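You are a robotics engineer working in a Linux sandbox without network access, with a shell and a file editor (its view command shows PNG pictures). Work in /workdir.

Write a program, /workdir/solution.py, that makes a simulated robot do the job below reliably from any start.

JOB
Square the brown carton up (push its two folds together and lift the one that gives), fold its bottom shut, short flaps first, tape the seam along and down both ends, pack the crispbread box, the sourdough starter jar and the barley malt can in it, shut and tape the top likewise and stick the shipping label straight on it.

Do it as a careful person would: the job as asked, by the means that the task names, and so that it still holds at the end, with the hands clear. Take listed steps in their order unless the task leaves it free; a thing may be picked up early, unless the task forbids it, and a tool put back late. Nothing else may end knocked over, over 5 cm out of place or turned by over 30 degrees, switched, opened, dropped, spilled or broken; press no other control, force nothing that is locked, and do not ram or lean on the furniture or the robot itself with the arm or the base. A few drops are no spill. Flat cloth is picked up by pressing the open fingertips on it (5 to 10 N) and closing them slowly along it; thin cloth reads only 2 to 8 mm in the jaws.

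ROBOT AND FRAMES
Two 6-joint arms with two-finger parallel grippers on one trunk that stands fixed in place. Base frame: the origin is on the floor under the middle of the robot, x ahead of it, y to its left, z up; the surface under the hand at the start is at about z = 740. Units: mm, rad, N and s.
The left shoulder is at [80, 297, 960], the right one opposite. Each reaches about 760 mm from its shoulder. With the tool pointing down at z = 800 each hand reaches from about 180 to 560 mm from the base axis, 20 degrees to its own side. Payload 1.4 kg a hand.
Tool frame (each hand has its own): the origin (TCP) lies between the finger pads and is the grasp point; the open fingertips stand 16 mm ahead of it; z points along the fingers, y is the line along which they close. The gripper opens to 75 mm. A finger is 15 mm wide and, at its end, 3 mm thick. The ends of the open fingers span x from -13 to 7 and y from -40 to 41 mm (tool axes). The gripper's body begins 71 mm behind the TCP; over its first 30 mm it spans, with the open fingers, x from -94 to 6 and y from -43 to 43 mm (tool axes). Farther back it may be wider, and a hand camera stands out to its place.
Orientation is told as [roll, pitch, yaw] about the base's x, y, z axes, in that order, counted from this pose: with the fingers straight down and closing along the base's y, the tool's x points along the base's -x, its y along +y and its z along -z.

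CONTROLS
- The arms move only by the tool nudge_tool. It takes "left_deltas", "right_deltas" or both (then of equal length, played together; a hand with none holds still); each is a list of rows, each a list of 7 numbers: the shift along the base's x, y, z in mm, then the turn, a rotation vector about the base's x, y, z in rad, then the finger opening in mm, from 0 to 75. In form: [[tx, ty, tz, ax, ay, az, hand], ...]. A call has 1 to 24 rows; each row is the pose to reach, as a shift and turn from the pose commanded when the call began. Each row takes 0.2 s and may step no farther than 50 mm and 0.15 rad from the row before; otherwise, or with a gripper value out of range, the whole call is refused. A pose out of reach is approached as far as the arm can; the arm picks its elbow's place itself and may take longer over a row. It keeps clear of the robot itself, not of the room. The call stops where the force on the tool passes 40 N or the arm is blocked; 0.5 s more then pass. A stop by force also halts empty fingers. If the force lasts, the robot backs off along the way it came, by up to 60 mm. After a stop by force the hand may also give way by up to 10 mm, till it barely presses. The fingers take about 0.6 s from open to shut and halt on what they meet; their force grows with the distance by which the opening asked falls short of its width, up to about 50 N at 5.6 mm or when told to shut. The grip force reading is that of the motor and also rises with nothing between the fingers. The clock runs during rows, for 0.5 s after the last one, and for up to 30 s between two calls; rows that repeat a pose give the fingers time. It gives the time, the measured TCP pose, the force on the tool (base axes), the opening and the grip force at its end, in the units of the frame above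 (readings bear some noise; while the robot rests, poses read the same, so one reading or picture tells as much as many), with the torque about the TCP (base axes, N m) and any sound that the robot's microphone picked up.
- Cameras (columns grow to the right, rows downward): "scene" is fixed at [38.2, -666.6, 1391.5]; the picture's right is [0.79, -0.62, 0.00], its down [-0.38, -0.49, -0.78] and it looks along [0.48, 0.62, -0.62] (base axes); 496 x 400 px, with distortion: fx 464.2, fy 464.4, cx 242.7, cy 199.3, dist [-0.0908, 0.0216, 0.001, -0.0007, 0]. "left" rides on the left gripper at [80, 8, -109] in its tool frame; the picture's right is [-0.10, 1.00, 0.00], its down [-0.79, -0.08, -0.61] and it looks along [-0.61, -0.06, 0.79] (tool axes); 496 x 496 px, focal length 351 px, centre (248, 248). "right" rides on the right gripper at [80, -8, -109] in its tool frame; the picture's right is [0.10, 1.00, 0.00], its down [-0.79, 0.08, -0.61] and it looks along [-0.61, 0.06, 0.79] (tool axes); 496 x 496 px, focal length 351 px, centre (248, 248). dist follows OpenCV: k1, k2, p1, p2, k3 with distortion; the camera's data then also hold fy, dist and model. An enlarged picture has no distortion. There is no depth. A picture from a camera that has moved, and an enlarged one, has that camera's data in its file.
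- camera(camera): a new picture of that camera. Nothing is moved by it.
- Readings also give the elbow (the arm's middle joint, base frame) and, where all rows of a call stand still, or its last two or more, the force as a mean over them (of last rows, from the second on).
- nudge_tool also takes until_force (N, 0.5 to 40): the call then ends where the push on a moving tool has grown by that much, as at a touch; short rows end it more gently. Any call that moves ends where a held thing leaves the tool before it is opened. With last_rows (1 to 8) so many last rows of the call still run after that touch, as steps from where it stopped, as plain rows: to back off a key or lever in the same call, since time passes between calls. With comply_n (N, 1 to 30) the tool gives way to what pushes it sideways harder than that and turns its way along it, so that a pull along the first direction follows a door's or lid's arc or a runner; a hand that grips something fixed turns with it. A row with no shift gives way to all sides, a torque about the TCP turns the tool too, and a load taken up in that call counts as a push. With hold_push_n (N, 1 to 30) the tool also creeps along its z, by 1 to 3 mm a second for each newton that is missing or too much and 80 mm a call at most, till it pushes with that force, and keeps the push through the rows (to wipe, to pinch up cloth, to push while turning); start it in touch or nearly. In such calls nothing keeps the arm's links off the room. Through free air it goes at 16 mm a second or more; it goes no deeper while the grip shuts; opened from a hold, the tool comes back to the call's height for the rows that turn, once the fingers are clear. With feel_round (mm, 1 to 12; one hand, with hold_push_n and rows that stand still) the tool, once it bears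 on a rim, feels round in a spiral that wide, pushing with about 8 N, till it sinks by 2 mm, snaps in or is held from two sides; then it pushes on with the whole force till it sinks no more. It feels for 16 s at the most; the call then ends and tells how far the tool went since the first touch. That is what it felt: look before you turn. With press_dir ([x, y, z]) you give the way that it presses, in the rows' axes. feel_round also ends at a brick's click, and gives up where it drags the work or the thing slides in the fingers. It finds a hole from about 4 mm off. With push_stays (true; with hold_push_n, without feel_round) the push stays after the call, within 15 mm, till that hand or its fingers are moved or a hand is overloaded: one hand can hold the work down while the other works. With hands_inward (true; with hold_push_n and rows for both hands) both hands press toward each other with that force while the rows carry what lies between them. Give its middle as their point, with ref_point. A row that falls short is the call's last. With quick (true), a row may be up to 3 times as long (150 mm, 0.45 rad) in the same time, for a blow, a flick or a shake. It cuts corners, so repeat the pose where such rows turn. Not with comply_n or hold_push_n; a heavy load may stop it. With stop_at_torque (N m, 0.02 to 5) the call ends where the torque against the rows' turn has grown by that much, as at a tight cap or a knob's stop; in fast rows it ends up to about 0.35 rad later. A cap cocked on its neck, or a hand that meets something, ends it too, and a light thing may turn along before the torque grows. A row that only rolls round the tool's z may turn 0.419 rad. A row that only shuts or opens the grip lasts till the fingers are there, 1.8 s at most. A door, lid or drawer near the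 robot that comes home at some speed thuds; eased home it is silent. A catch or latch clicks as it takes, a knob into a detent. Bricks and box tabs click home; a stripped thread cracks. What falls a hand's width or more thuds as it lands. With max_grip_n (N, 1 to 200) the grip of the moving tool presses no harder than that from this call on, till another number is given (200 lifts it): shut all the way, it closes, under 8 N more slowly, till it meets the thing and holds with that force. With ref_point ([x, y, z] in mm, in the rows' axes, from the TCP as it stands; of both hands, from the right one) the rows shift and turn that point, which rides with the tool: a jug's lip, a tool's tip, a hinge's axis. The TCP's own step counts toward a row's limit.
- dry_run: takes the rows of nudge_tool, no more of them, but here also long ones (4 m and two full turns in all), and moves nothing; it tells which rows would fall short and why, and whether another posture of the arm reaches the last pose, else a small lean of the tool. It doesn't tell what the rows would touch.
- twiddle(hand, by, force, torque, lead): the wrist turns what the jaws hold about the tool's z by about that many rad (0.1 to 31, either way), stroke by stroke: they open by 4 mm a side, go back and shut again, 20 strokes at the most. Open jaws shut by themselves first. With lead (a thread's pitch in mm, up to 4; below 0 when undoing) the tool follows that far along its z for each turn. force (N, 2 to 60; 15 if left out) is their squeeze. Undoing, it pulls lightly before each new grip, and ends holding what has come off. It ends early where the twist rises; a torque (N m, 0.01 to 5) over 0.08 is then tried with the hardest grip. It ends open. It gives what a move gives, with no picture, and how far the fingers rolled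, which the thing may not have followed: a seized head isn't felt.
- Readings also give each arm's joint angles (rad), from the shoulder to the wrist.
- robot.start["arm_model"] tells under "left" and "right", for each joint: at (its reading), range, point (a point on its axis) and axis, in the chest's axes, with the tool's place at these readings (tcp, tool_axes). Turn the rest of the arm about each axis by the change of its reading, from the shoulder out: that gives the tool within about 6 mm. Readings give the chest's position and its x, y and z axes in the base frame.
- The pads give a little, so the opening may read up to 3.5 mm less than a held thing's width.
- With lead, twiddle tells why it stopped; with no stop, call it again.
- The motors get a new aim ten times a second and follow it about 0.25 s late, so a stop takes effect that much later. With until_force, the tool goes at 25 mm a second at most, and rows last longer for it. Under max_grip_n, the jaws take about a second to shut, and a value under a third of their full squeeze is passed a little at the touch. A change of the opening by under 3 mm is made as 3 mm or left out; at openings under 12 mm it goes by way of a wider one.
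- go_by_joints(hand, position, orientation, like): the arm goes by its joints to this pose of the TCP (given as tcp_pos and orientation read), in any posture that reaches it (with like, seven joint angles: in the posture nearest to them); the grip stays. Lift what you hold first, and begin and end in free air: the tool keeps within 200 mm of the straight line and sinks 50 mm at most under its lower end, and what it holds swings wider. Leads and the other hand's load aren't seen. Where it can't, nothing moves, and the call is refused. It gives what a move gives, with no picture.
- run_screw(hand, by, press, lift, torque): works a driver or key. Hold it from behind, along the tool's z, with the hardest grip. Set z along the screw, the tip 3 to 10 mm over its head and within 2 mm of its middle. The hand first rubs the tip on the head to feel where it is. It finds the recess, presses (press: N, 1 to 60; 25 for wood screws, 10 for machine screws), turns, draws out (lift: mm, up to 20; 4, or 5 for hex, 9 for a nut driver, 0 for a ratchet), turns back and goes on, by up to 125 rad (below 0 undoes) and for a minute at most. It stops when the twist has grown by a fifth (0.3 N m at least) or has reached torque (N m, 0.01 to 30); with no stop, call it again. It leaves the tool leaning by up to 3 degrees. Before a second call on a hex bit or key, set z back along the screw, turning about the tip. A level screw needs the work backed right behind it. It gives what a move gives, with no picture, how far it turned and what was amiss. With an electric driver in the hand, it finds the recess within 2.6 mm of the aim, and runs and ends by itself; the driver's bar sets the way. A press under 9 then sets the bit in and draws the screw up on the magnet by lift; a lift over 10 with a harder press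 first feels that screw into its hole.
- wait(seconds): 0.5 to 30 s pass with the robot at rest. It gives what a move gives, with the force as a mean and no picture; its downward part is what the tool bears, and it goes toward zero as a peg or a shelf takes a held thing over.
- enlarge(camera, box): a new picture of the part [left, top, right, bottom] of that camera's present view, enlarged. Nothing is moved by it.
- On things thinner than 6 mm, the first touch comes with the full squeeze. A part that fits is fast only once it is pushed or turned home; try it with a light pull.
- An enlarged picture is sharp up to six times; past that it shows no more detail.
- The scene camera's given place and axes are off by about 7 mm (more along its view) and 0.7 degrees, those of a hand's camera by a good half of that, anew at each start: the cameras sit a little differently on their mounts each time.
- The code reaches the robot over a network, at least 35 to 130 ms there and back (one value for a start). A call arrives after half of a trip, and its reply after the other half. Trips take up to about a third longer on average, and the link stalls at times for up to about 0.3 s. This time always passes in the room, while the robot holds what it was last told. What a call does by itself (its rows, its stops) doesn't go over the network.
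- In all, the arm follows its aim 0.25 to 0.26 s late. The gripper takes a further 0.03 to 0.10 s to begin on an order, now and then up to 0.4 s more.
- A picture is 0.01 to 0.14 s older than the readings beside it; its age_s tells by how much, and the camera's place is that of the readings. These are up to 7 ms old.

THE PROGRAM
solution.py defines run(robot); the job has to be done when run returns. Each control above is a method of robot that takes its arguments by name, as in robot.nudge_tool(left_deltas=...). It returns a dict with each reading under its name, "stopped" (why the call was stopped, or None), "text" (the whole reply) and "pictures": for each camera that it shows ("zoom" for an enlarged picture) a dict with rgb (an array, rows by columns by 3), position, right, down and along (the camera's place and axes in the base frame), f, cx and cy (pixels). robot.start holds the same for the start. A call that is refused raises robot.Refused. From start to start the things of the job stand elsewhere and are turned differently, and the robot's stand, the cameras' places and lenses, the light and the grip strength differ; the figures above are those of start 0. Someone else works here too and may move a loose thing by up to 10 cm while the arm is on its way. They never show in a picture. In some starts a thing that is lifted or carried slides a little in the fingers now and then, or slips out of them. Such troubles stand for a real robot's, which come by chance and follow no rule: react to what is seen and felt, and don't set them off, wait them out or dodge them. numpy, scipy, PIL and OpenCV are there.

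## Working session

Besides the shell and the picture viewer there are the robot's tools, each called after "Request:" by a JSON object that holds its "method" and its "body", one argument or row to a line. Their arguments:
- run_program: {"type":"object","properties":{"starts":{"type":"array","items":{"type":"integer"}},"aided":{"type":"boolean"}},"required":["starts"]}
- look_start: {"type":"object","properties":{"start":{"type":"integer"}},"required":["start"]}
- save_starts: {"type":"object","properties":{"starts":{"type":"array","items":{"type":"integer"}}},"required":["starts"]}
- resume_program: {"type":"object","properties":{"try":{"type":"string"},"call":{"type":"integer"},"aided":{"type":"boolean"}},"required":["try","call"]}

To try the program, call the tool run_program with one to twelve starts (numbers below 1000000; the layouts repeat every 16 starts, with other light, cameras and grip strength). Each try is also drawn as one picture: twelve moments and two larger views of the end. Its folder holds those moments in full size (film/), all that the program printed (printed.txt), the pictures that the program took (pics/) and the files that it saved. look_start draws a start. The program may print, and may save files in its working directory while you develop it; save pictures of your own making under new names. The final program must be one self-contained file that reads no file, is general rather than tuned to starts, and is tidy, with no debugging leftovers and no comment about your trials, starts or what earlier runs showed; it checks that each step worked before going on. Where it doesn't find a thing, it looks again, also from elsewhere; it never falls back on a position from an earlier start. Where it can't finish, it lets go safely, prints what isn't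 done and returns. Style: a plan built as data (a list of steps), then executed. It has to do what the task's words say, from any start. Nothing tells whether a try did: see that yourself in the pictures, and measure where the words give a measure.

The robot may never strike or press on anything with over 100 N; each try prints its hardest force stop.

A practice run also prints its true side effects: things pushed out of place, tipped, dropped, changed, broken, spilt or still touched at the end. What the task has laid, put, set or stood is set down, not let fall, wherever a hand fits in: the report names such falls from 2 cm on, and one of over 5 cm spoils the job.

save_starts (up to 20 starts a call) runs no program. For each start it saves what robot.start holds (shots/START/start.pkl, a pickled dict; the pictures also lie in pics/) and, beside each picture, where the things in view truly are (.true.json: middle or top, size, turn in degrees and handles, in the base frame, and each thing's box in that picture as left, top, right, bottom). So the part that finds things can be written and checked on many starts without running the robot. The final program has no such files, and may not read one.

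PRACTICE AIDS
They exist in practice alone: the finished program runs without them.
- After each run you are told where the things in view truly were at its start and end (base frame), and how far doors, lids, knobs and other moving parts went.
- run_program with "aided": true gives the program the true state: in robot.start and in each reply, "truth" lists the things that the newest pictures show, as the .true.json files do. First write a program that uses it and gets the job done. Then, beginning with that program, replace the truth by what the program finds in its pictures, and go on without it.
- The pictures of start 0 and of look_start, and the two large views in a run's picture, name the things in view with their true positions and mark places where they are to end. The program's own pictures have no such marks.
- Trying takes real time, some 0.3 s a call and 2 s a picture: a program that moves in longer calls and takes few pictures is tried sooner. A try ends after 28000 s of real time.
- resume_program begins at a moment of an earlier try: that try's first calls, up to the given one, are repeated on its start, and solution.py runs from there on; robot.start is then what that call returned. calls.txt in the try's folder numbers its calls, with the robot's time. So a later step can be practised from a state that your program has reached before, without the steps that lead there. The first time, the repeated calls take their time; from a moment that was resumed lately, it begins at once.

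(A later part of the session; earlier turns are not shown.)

View /workdir/tmp/a.png

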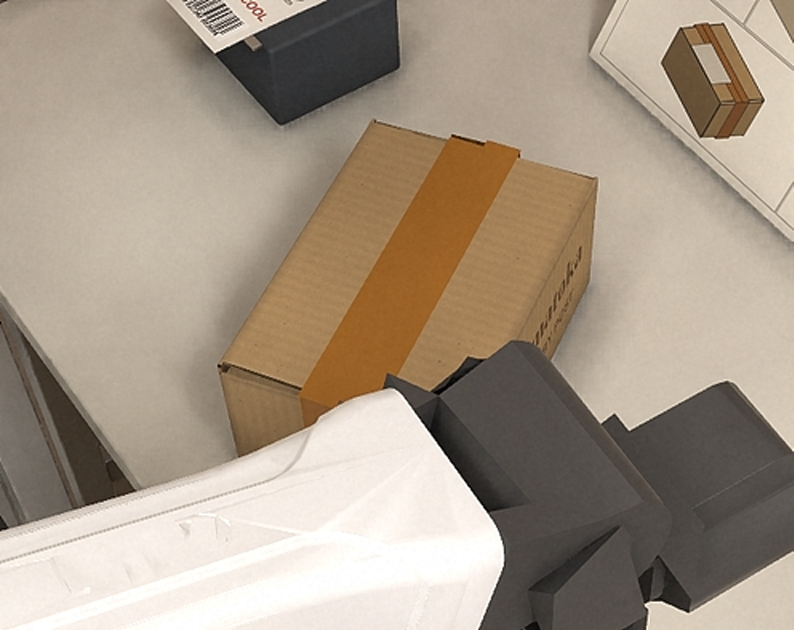

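```bash
cd /workdir && wc -l src/*.py dev/*.py && cat dev/exp.py && cat dev/tail.py
```

```text
   243 src/10_geometry.py
   374 src/20_arms.py
   297 src/30_vision.py
   167 src/40_things.py
   222 src/50_bench.py
   116 src/60_goods.py
   205 src/70_carton.py
   132 src/75_flaps.py
   120 src/80_tape.py
    38 src/85_pack.py
    23 src/90_plan.py
    63 dev/cal1.py
    31 dev/cal2.py
    17 dev/cal3.py
    36 dev/cal4.py
    35 dev/cal5.py
    19 dev/cam0.py
    61 dev/chk.py
     5 dev/dev.py
    19 dev/exp.py
    21 dev/hull.py
   115 dev/kin.py
    35 dev/lay.py
    28 dev/mont.py
   130 dev/rig0.py
   157 dev/rig1.py
   150 dev/tail.py
    26 dev/v1.py
  2885 total
_roll = Stroke.roll
def roll(self, *stations):
    for st in stations:
        self.arms.heard = ''; r = _roll(self, st); print(Dev.n, f1(st), f1(r), f1(self.lid.R.T @ self.arms.force('left')), self.arms.heard)
    return r
Stroke.roll = roll
def rest(bench):
    arms, carton, stroke = bench.arms, bench.carton, Stroke(bench); Dev.mock = True
    stroke.begin()
    arms.run(straddling(carton, 0, 50), straddling(carton, 40, 50, pace=15))
    bench.go({'right': Way(HOME['right'], 0)})
    stroke.roll(*[(along, ON_LID, 0.8, 7) for along in (20, 60, 92)])
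    bench.go(pinning(carton, 40))
    arms.run(pinning(carton, 6), pinning(carton, 0, 18, 4))
    stroke.finish()
    arms.run(pinning(carton, 0), pinning(carton, 40))
    bench.go({'right': HOME['right']})
def run(robot):
    go_on(robot, '074_start4', 50, [('rest', rest, {}), PLAN[10], ('home', lambda b: b.go(HOME), {}), TELL])


# ================================================================ DEV ONLY
import pickle, sys, time, glob, os, traceback
np.set_printoptions(precision=1, suppress=True, linewidth=170)
sys.modules.setdefault(__name__, sys.modules.get(__name__) or type(sys)(__name__))
class Dev:
    n = 0; truth = {}; seen = set(); log = []; t0 = time.time(); arms = None
def f1(v): return '[' + ' '.join('%.1f' % x for x in np.ravel(v)) + ']'
def note(r):
    Dev.seen = set()
    for t in r.get('truth') or []:
        k = t['name'].replace('brown carton ', ''); Dev.truth[k] = t; Dev.seen.add(k)
_call = Arms.call
def call(self, control, **kw):
    Dev.arms = self
    r = _call(self, control, **kw); Dev.n += 1; note(r)
    for l in r['text'].split('\n'):
        if control not in ('camera', 'enlarge') and l.strip() and not l.startswith(('clock', 'left_', 'right_', 'chest', 'right joints allow', 'left joints allow', 'truth', 'stops so')): print(f'  [{Dev.n}] >>', l[:170])
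    return r
Arms.call = call
_rows = Arms.rows_for
def rows_for(self, steps):
    for h in HANDS:
        rooms = [joints_for(h, s[h].pose) for s in steps if h in s]
        if rooms and min(r for _, r in rooms) < 0.0: q, r = min(rooms, key=lambda a: a[1]); print(f'  !! {h} room {r:.2f} q', ' '.join('%.2f' % x for x in q))
    return _rows(self, steps)
Arms.rows_for = rows_for
class Pick(pickle.Pickler):
    def reducer_override(self, o):
        return NotImplemented
    def persistent_id(self, o):
        if isinstance(o, type) and o.__name__ in globals() and globals()[o.__name__] is o and o.__module__ == __name__: return o.__name__
        if Dev.arms is not None and o is Dev.arms.robot: return 'ROBOT'
class Unpick(pickle.Unpickler):
    def persistent_load(self, k): return Dev.robot if k == 'ROBOT' else globals()[k]
def dump(o, path):
    with open(path, 'wb') as f: Pick(f).dump(o)
def undump(path):
    return Unpick(open(path, 'rb')).load()
def view_state(self):
    d = dict(self.__dict__); d['maps'] = {}; d['rgb'] = np.round(self.rgb - 4).clip(0, 255).astype(np.uint8); return d
def view_set(self, d):
    self.__dict__.update(d); self.rgb = self.rgb.astype(np.float32) + 4
View.__getstate__ = view_state; View.__setstate__ = view_set
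def show(tag='', hands=HANDS):
    a = Dev.arms
    for h in hands:
        m = a.pose(h); g = a.aim(h)
        print(f"[{Dev.n}] {tag} {h[0]} tip={f1(m(TIP))} e={f1(m.p - g.p)} eR={f1(np.degrees(rotvec(m.R @ g.R.T)))} F={f1(a.force(h))} gap={a.opening(h)}")
def true_carton():
    t = Dev.truth; k = [k for k in ('back wall', 'left wall', 'right wall') if k in Dev.seen]
    if not k: return None
    ey = -unit(t[k[0]]['axis']); ex = None
    for f, sg in (('back bottom flap', 1), ('front bottom flap', -1), ('back top flap', -1), ('front top flap', 1)):
        if f in Dev.seen: ex = sg * unit(t[f]['axis'])
    if ex is None: return None
    ex = unit(ex - ey * (ex @ ey)); R = np.column_stack([ex, ey, np.cross(ex, ey)])
    a = t[k[0]]['now'] if k[0] != 'back wall' else 180 - t[k[0]]['now']
    off = {'back wall': vec(75 * cos(a), 0, 75 * sin(a) + 1.75), 'left wall': vec(-110 - 1.75 * sin(a), 0, 1.75 * cos(a)), 'right wall': vec(110 + 1.75 * sin(a), 0, -1.75 * cos(a))}[k[0]]
    return Pose(vec(*t[k[0]]['centre']) - R @ off, R), a
def box(tag=''):
    t = Dev.truth; T = true_carton()
    s = ' '.join(f"{''.join(w[0] for w in k.split())}={t[k]['now']:.0f}{'' if k in Dev.seen else '?'}" for k in sorted(t) if 'now' in t[k] and 'flap' in k and abs(t[k]['now']) > 3)
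    print(f"[{Dev.n}] {tag} true", (f"{f1(T[0].p)} ex{(T[0].R[:,0]*100).round().astype(int)} ey{(T[0].R[:,1]*100).round().astype(int)} yaw {T[0].yaw:.1f} fold {T[1]:.0f}" if T else '-'), s)
def true_of(name):
    for k, t in Dev.truth.items():
        if name in k and 'goal' not in k and 'centre' in t: return f"{t['centre']} y{t.get('yaw')} t{t.get('tilt')}{'' if k in Dev.seen else '(old)'}"
def draw(thing, views, errors):
    out = []
    for v in views:
        im = np.ascontiguousarray((v.rgb - 4).clip(0, 255).astype(np.uint8)); e = v.eye(errors)
        for th in (thing if isinstance(thing, list) else [thing]):
            o = Outline(v, e, th.parts(), 4.0)
            for p in o.uv:
                if 0 <= p[0] < im.shape[1] and 0 <= p[1] < im.shape[0]: cv2.circle(im, (int(p[0]), int(p[1])), 1, (0, 255, 0), -1)
        s = 496 / max(im.shape[:2]); im = cv2.resize(im, None, fx=s, fy=s); c = np.zeros((496, 496, 3), np.uint8); c[:im.shape[0], :im.shape[1]] = im[:496, :496]; out.append(c)
    return out
def sheet(ims, path='/workdir/tmp/a.png', cols=4, scale=1.0):
    cols = min(cols, len(ims)); ims = ims + [0 * ims[0]] * (-len(ims) % cols)
    W = np.vstack([np.hstack(ims[i:i + cols]) for i in range(0, len(ims), cols)])
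    cv2.imwrite(path, cv2.resize(W, None, fx=scale, fy=scale, interpolation=cv2.INTER_AREA)[:, :, ::-1])
def begin(robot):
    sys.stdout = open('log.txt', 'w', buffering=1); Dev.robot = robot; Dev.t0 = time.time(); note(robot.start)
Dev.split = False; Dev.sheets = True; Dev.mock = False
def truth_line(th):
    if th.name == 'carton':
        T = true_carton(); s = f"carton {f1(th.pose.p)} yaw {th.pose.yaw:.1f} fold {th.fold:.0f} flaps {th.flaps.round().astype(int).tolist()}"
        if T: s += f" | err {f1(th.pose.p - T[0].p)} {np.degrees(th.pose.gap_to(T[0])[1]):.1f}deg fold {T[1]:.0f} " + ' '.join(f"{''.join(w[0] for w in k.split()[:2])}={t['now']:.0f}{'' if k in Dev.seen else '?'}" for k, t in sorted(Dev.truth.items()) if 'now' in t and 'flap' in k and abs(t['now']) > 3)
        return s
    k = {'tape gun': 'red tape gun', 'label feeder': 'shipping label'}.get(th.name, th.name); t = Dev.truth.get(k)
    return f"{th.name} {f1(th.pose.p)} yaw {th.pose.yaw:.1f}" + (f" | err {f1(th.pose.p - t['centre'])} yaw {t.get('yaw')} tilt {t.get('tilt')}{'' if k in Dev.seen else ' (old)'}" if t else '')
_measure = Bench.measure
def measure(self, thing, views, *a, **k):
    r = _measure(self, thing, views, *a, **k)
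    print(f'[{Dev.n}] see', (truth_line(r) + f' m={r.match:.2f} moved {r.pose.gap_to(thing.pose)[0]:.0f}') if r else f'{thing.name} NOT FOUND; expected ' + truth_line(thing))
    if Dev.sheets: sheet(draw(r or thing, views, self.arms.errors), f'see{Dev.n:03d}.jpg', scale=0.8)
    return r
Bench.measure = measure
_lih = Bench.look_in_hand
def look_in_hand(self, hand, cameras):
    before = self.held[hand].pose; fit = self.eyes.fit; got = []
    def spy(thing, views, *a, **k): r = fit(thing, views, *a, **k); got.append((r, thing, views)); return r
    self.eyes.fit = spy
    try: r = _lih(self, hand, cameras)
    finally: del self.eyes.fit
    w = r.moved(self.arms.pose(hand) * r.pose); ms = [round(g[0].match, 2) if g[0] else 0 for g in got]; got = got[int(np.argmax(ms))]; print('   fits', ms)
    print(f'[{Dev.n}] in {hand}', truth_line(w), 'my tilt %.1f' % np.degrees(np.arccos(w.pose.R[2, 2])), 'grip at', f1(r.pose.inv().p), 'change', f1(r.pose.p - before.p), f1(np.degrees(rotvec(r.pose.R @ before.R.T))), 'm=%.2f doubt %s' % (got[0].match, f1(got[0].doubt)) if got[0] else 'NOT FOUND', 'gap', self.arms.opening(hand))
    if Dev.sheets: sheet(draw(w, got[2], self.arms.errors), f'see{Dev.n:03d}.jpg', scale=0.8)
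    return r
Bench.look_in_hand = look_in_hand
_run = Arms.run
def run_stages(self, *stages, **k):
    contact = any(norm(w.force) > 0 for s in stages for w in s.values())
    if Dev.split and contact and len(stages) > 1:
        for s in stages: _run(self, s, **k); show('', list(s)); box(true_of('tape gun') if 'left' in s and self.load['left'].weight > 4 else '')
    else:
        try: _run(self, *stages, **k)
        finally:
            if not Dev.mock and (contact or Dev.split or len(stages) < 4): show('', [h for h in HANDS if any(h in s for s in stages)])
Arms.run = run_stages
def refresh(bench):
    for proto in (GUN, FEEDER, *GOODS):
        for th in [*bench.things.values(), *bench.held.values(), *bench.packed.values()]:
            if th.name == proto.name: th.__dict__.update(proto.__dict__, pose=th.pose)
def dev_plan(robot, resume=None, stop=99, plan=None):
    begin(robot); first = 0
    if resume:
        first = resume[1]; bench, Dev.n, Dev.truth = undump(glob.glob(f'/workdir/runs/{resume[0]}*/step{first}.pkl')[0]); Dev.arms = bench.arms
        refresh(bench)
    else: bench = Bench(robot); Dev.arms = bench.arms
    plan = plan or PLAN
    for k in range(first, min(stop, len(plan)) + 1):
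        bench.arms.reply = {a: b for a, b in bench.arms.reply.items() if a != 'pictures'}
        dump((bench, Dev.n, Dev.truth), f'step{k}.pkl')
        print(f"== step {k} after call {Dev.n} clock {bench.arms.reply['clock']} real {time.time() - Dev.t0:.0f}", plan[k][0] if k < len(plan) else 'END')
        if k == min(stop, len(plan)): break
        try: plan[k][1](bench, **plan[k][2])
        except Exception: print(traceback.format_exc()[-900:]); break
        if k == 0:
            print('edge', bench.edge, 'ends', f1(bench.ends))
            for th in bench.things.values(): print('  ', truth_line(th), 'm=%.2f' % th.match)
    return bench
def tell(b):
    for g in GOODS:
        t = Dev.truth.get(g.name); print('   ', g.name, f1(b.carton.floor().inv()(vec(*t['centre']))), true_of(g.name))
    box()
    sheet(sum([draw(b.carton, [b.eyes.hand_view(h)], b.arms.errors) for h in HANDS], []) + draw(b.carton, [b.eyes.scene_view(b.carton.pose.p, 400)], b.arms.errors), f'see{Dev.n:03d}.jpg', scale=0.8)
TELL = ('tell', tell, {}); SPLIT = ('split', lambda b: setattr(Dev, 'split', True), {}); UNSPLIT = ('unsplit', lambda b: setattr(Dev, 'split', False), {})
def go_on(robot, run, k, steps): return dev_plan(robot, resume=(run, k), plan=[TELL] * k + list(steps))
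```

```bash
cd /workdir && cat src/90_plan.py && cat src/50_bench.py
```

```text
# ---------------------------------------------------------------- the plan

PLAN = [
    ('find the things', survey, {}),
    ('clear a place for the carton', clear_place, {}),
    ('lay the carton ready', lay_ready, {}),
    ('square the carton up', square_up, {}),
    ('stand it bottom up', tumble, dict(axis=X, angle=90, offset=-38)),
    ('fold the short bottom flaps', fold_short_flaps, {}),
    ('turn it for the tape gun', swivel, dict(seam=SEAM)),
    ('fold the long bottom flaps', fold_long_flaps, {}),
    ('fetch the tape gun', fetch_gun, {}),
    ('tape the bottom', tape, {}),
    ('put the tape gun back', put_gun_back, {}),
    ('stand the carton upright', tumble, dict(axis=Z, angle=180, offset=45)),
    ('turn it for packing', swivel, dict(seam=SEAM)),
    ('pack the jar', pack, dict(good=JAR, hand='right', lean=42, entry=(69, 5, 0), place=(80, 45), tilt=12)),
    ('pack the can', pack, dict(good=CAN, hand='right', lean=37, entry=(69, -24, 0), place=(56, -20))),
    ('pack the crispbread', pack, dict(good=CRISPBREAD, hand='left', lean=16, shift=-33, entry=(-18, 0, -90), place=(-4, 0))),
    ('fold the top flaps', fold_top_flaps, {}),
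]


# ---------------------------------------------------------------- the work bench

LOOKOUT = {hand: Pose((330, 290 * SIDE[hand], 1035), down(-3 * SIDE[hand], 20)) for hand in HANDS}
# Postures (x, y, z, yaw, lean, side, as for the left hand) from which the cameras show the arms' errors.
POSTURES = ((400, 150, 1020, -25, 16, 0), (430, 140, 900, -85, 5, 0), (440, 170, 930, 20, 5, -40),
            (330, 110, 880, -35, 35, 0), (470, 150, 900, -110, -5, 25))


def mirrored(x, y, z, yaw, lean, side):
    return {hand: Pose((x, y * s, z), down(yaw * s, lean, side * s)) for hand, s in SIDE.items()}


def still(stage):
    """The stage without its forces."""
    return {hand: Way(way.pose, way.gap, pace=way.pace) for hand, way in stage.items()}


class Bench:
    """What is known of the table and the things on it, with the means to look at them and to get about."""

    def __init__(self, robot):
        self.arms = Arms(robot)
        self.eyes = Eyes(self.arms)
        self.things = {}
        self.edge = self.ends = self.site = self.flat_site = self.gun_home = None
        self.held = {}
        self.packed = {}

    @property
    def carton(self):
        return self.things['carton']

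    def put(self, thing):
        self.things[thing.name] = thing
        return thing

    def hold(self, hand, thing, pose):
        """The hand has the thing at about that pose in tool axes, centred and squared by the jaws."""
        self.things.pop(thing.name, None)
        if not thing.round_one:
            across = pose.R[:, 1] * np.sign(pose.R[1, 1])
            pose = Pose(R=from_rotvec(np.cross(across, Y))) * pose
        pose = pose.shifted(-pose(thing.grip_y * Y)[1] * Y)
        middle = pose(20 * X if thing.name == GUN.name else 0 * X)
        if hand not in self.held:
            self.arms.goal[hand] = Way(self.arms.aim(hand), None, -thing.weight * Z, middle)
        self.held[hand] = thing.moved(pose)
        self.arms.load[hand] = Load(thing.weight, middle, np.column_stack([pose(thing.balls[:, :3]), thing.balls[:, 3]]))

    def release(self, hand, pose=None):
        thing, way, load = self.held.pop(hand), self.arms.goal[hand], self.arms.load[hand]
        self.arms.goal[hand] = Way(way.pose, None, way.force + load.weight * Z, load.middle)
        self.arms.load[hand] = Load()
        if pose is not None:
            self.put(thing.moved(pose))

    def look_in_hand(self, hand, cameras):
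        """Measures how the held thing lies between the jaws."""
        thing = self.held[hand]
        if abs(self.arms.opening(hand) + 1.5 - thing.width) > 7:
            self.release(hand, self.arms.pose(hand) * thing.pose)
            raise Trouble(f'the {thing.name} has left the fingers')
        tool = self.arms.pose(hand)
        views = self.views(thing.between(tool), cameras)
        guesses = [thing.moved(Pose(R=turn(Y, angle)) * thing.pose).between(tool) for angle in (0, -10, 10)]
        fits = [self.eyes.fit(guess, views, (16, 12, 8, 5, 3, 2), learn=False) for guess in guesses]
        found = max(filter(None, fits), key=lambda fit: fit.match, default=None)
        if found:
            self.hold(hand, thing, tool.inv() * found.pose)
        return self.held[hand]

    def lift(self, hand, height):
        self.arms.run({hand: Way(self.arms.aim(hand).shifted(height * Z), pace=8, rest=1)})

    def blocks(self, without=()):
        """The table, what stands beside and behind it, and the things on it."""
        if self.ends is None:
            room = (((150, -900, 0), (1200, 900, 830)), ((0, 450, 0), (1200, 900, 2000)),
                    ((0, -900, 0), (1200, -450, 920)), ((620, -900, 0), (1200, 900, 1200)))
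            return [block(Pose(), *corners) for corners in room]
        right, left = self.ends
        room = (((self.edge - 10, -900, 0), (1200, 900, TABLE - 10)), ((0, left + 110, 0), (1200, 1200, 2000)),
                ((0, -1200, 0), (1200, right - 100, 910)))
        leaflet = block(Pose((max(630, self.edge + 370), 0, TABLE), turn(Y, 26)), (0, -270, -100), (300, 380, 320))
        return [block(Pose(), *corners) for corners in room] + [leaflet] + \
            [part for name, thing in self.things.items() if name not in without for part in thing.blocks()]

    def ease(self, stages, without=()):
        """The least free distance (mm) that these stages leave, a joint near its end counting as little."""
        router, worst = Router(self.arms, self.blocks(without)), 60.0
        for stage in stages:
            joints = {hand: joints_for(hand, way.pose) for hand, way in stage.items()}
            for hand, (q, room) in joints.items():
                other = joints[OTHER[hand]][0] if len(joints) == 2 else None
                worst = min(worst, 150 * room - 5)
                if room > 0:
                    worst = min(worst, router.clearance(hand, q, other, stage[hand].gap))
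        return float(worst)

    def go(self, targets, pace=45.0):
        """Brings hands through free air to their targets, each a pose or a Way. Fingers shut first and open last."""
        arms = self.arms
        arms.regain()
        ways = {hand: target if isinstance(target, Way) else Way(target) for hand, target in targets.items()}
        for idle in set(HANDS) - set(ways) - set(self.held):
            joints = {hand: joints_for(hand, ways.get(hand, arms.goal[hand]).pose)[0] for hand in HANDS}
            if not arms.goal[idle].force.any() and Router(arms, []).between(joints) < 22:
                ways[idle] = Way(HOME[idle])
        arms.trim.update({hand: np.zeros(6) for hand in ways})
        shutting = {hand: Way(arms.aim(hand), way.gap, rest=2) for hand, way in ways.items()
                    if way.gap is not None and way.gap < arms.gap[hand] - 3}
        if shutting:
            arms.run(shutting, letting_go=True)
        stages = Router(arms, self.blocks()).stages({hand: way.pose for hand, way in ways.items()}, pace)
        arms.run(*stages, {hand: Way(way.pose, way.gap, rest=1) for hand, way in ways.items()})

    def watching(self, hands, point, distance):
        """A free stage in which the hands' cameras have a point well in view."""
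        def choices(hand):
            for rise, swing in itertools.product((50, 40, 62), (20, 0, 40, -20, -40)):
                yaw = bearing(point - FOOT[hand]) - swing * SIDE[hand]
                R = down(yaw, 70 - rise)
                eye = point + distance * (sin(rise) * Z - cos(rise) * heading(yaw))
                yield Way(Pose(eye - R @ vec(80, 0, -109), R), 75)

        best = [sorted(choices(hand), key=lambda way: -min(30.0, self.ease([{hand: way}])))[:6] for hand in hands]
        return max((dict(zip(hands, ways)) for ways in itertools.product(*best)),
                   key=lambda stage: min(30.0, self.ease([stage])))

    def views(self, thing, hands):
        views = [self.eyes.hand_view(hand) for hand in hands]
        return views + [self.eyes.scene_view(thing.pose.p, 150 + thing.girth / 2.5)]

    def find(self, thing, views):
        """The thing wherever on the table these views show it, or None."""
        taken = [other.block() for name, other in self.things.items() if name != thing.name]
        taken.append(block(Pose(), (0, -900, 0), ((self.edge or 300) + 10, 900, 1000)))
        turns = [0] if thing.round_one else np.arange(0, thing.period, 8)
        best = None
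        for guess in self.eyes.patches(thing, views, taken):
            guess = self.eyes.search(guess, views[:7], min(100.0, thing.girth / 7), turns, 9)
            found = self.eyes.fit(guess, views, (20, 14, 10, 7, 5, 3, 2), learn=False)
            if found and (best is None or found.match > best.match):
                best = found
            if best and best.match > 0.65:
                break
        return best

    def measure(self, thing, views):
        """The thing where it was expected or near there, or None."""
        found = self.eyes.fit(thing, views, learn=False)
        if found is None or found.match < 0.65:
            turns = [0] if thing.round_one else np.arange(-40, 41, 8)
            other = self.eyes.fit(self.eyes.search(thing, views, 126, turns, 9), views, learn=False)
            if other and (found is None or other.match > found.match + 0.05):
                found = other
        return found and self.eyes.fit(found, views, (3, 2))

    def look(self, thing, hands=HANDS):
        """Measures a thing from where the hands are; if that fails, they look again from elsewhere."""
        found = self.measure(thing, self.views(thing, hands))
        free = [hand for hand in HANDS if hand not in self.held]
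        for poses in (LOOKOUT, mirrored(*POSTURES[0]), HOME):
            if found is None:
                self.go({hand: Way(poses[hand], 75) for hand in free})
                views = [self.eyes.hand_view(hand) for hand in free] + [self.eyes.scene_view(vec(480, 0, TABLE), 1100)]
                found = self.measure(thing, views) or self.find(thing, views)
        if found is None:
            raise Trouble(f'the {thing.name} is not to be seen')
        return self.put(found)

    def inspect(self, carton=None):
        """The free hands stand back and measure the carton."""
        carton = carton or self.carton
        self.put(carton)
        free = [hand for hand in HANDS if hand not in self.held]
        self.go(self.watching(free, carton.pose.p, 330))
        return self.look(carton, free)


def calibrate(bench, views):
    """Finds the flat carton, and from it the errors of the arms and cameras."""
    arms, eyes, reaches = bench.arms, bench.eyes, (35, 25, 18, 12, 8, 5, 3, 2, 2)
    slots = np.array([(-35, side * y, 4.5) for side in (1, -1) for y in range(60, 120, 5)])
    for guess in list(eyes.patches(Carton().posed(), views[:5], [])):
        arms.errors, arms.doubt = first_errors()
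        carton = eyes.fit(eyes.search(guess, views[2:5], 96, np.arange(0, 180, 6), 12), views, reaches)
        if carton and carton.match > 0.65:
            poses = [carton.pose.turned(Z, angle) for angle in (0, 180)]
            carton = carton.posed(min(poses, key=lambda pose: np.nanmean(eyes.shade(views, pose(slots), 'light'))))
            arms.errors, arms.doubt = first_errors()
            return eyes.fit(carton, views, reaches) or carton
    raise Trouble('the flat carton is not to be seen')


def survey(bench):
    """Finds everything on the table, and the errors of the arms and cameras."""
    eyes, views = bench.eyes, []
    bench.things, bench.ends = {}, None
    for poses in (LOOKOUT, HOME, *[mirrored(*posture) for posture in POSTURES]):
        bench.go({hand: Way(pose, 75) for hand, pose in poses.items()})
        views += [eyes.hand_view(hand) for hand in HANDS]
        if poses is HOME:
            views.append(eyes.scene_view(vec(480, 0, TABLE), 1100))
    bench.go(HOME)
    bench.put(calibrate(bench, views))
    lines = np.array([[(x, y, TABLE) for y in range(-400, 400, 10)] for x in range(170, 420, 5)])
    light = np.array([eyes.shade([view], lines, 'light') for view in views])
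    steps = np.nanmean(np.abs(light[:, 2:] - light[:, :-2]).clip(0, 0.1), (0, 2))
    bench.edge = float(lines[1 + np.nanargmax(steps), 0, 0])
    for thing in (GUN, FEEDER, *GOODS):
        found = bench.find(thing, views)
        if found is None:
            raise Trouble(f'the {thing.name} is not to be seen')
        views.append(eyes.scene_view(found.pose.p, 150 + thing.girth / 4))
        bench.put(eyes.fit(found, views, (5, 3, 2)) or found)
    sides = np.concatenate([thing.footprint()[:, 1] for thing in bench.things.values()])
    bench.ends = sides.min(), sides.max()
    bench.site = vec(max(450.0, bench.edge + 95), 0, TABLE)
    bench.gun_home = bench.things[GUN.name].pose
```

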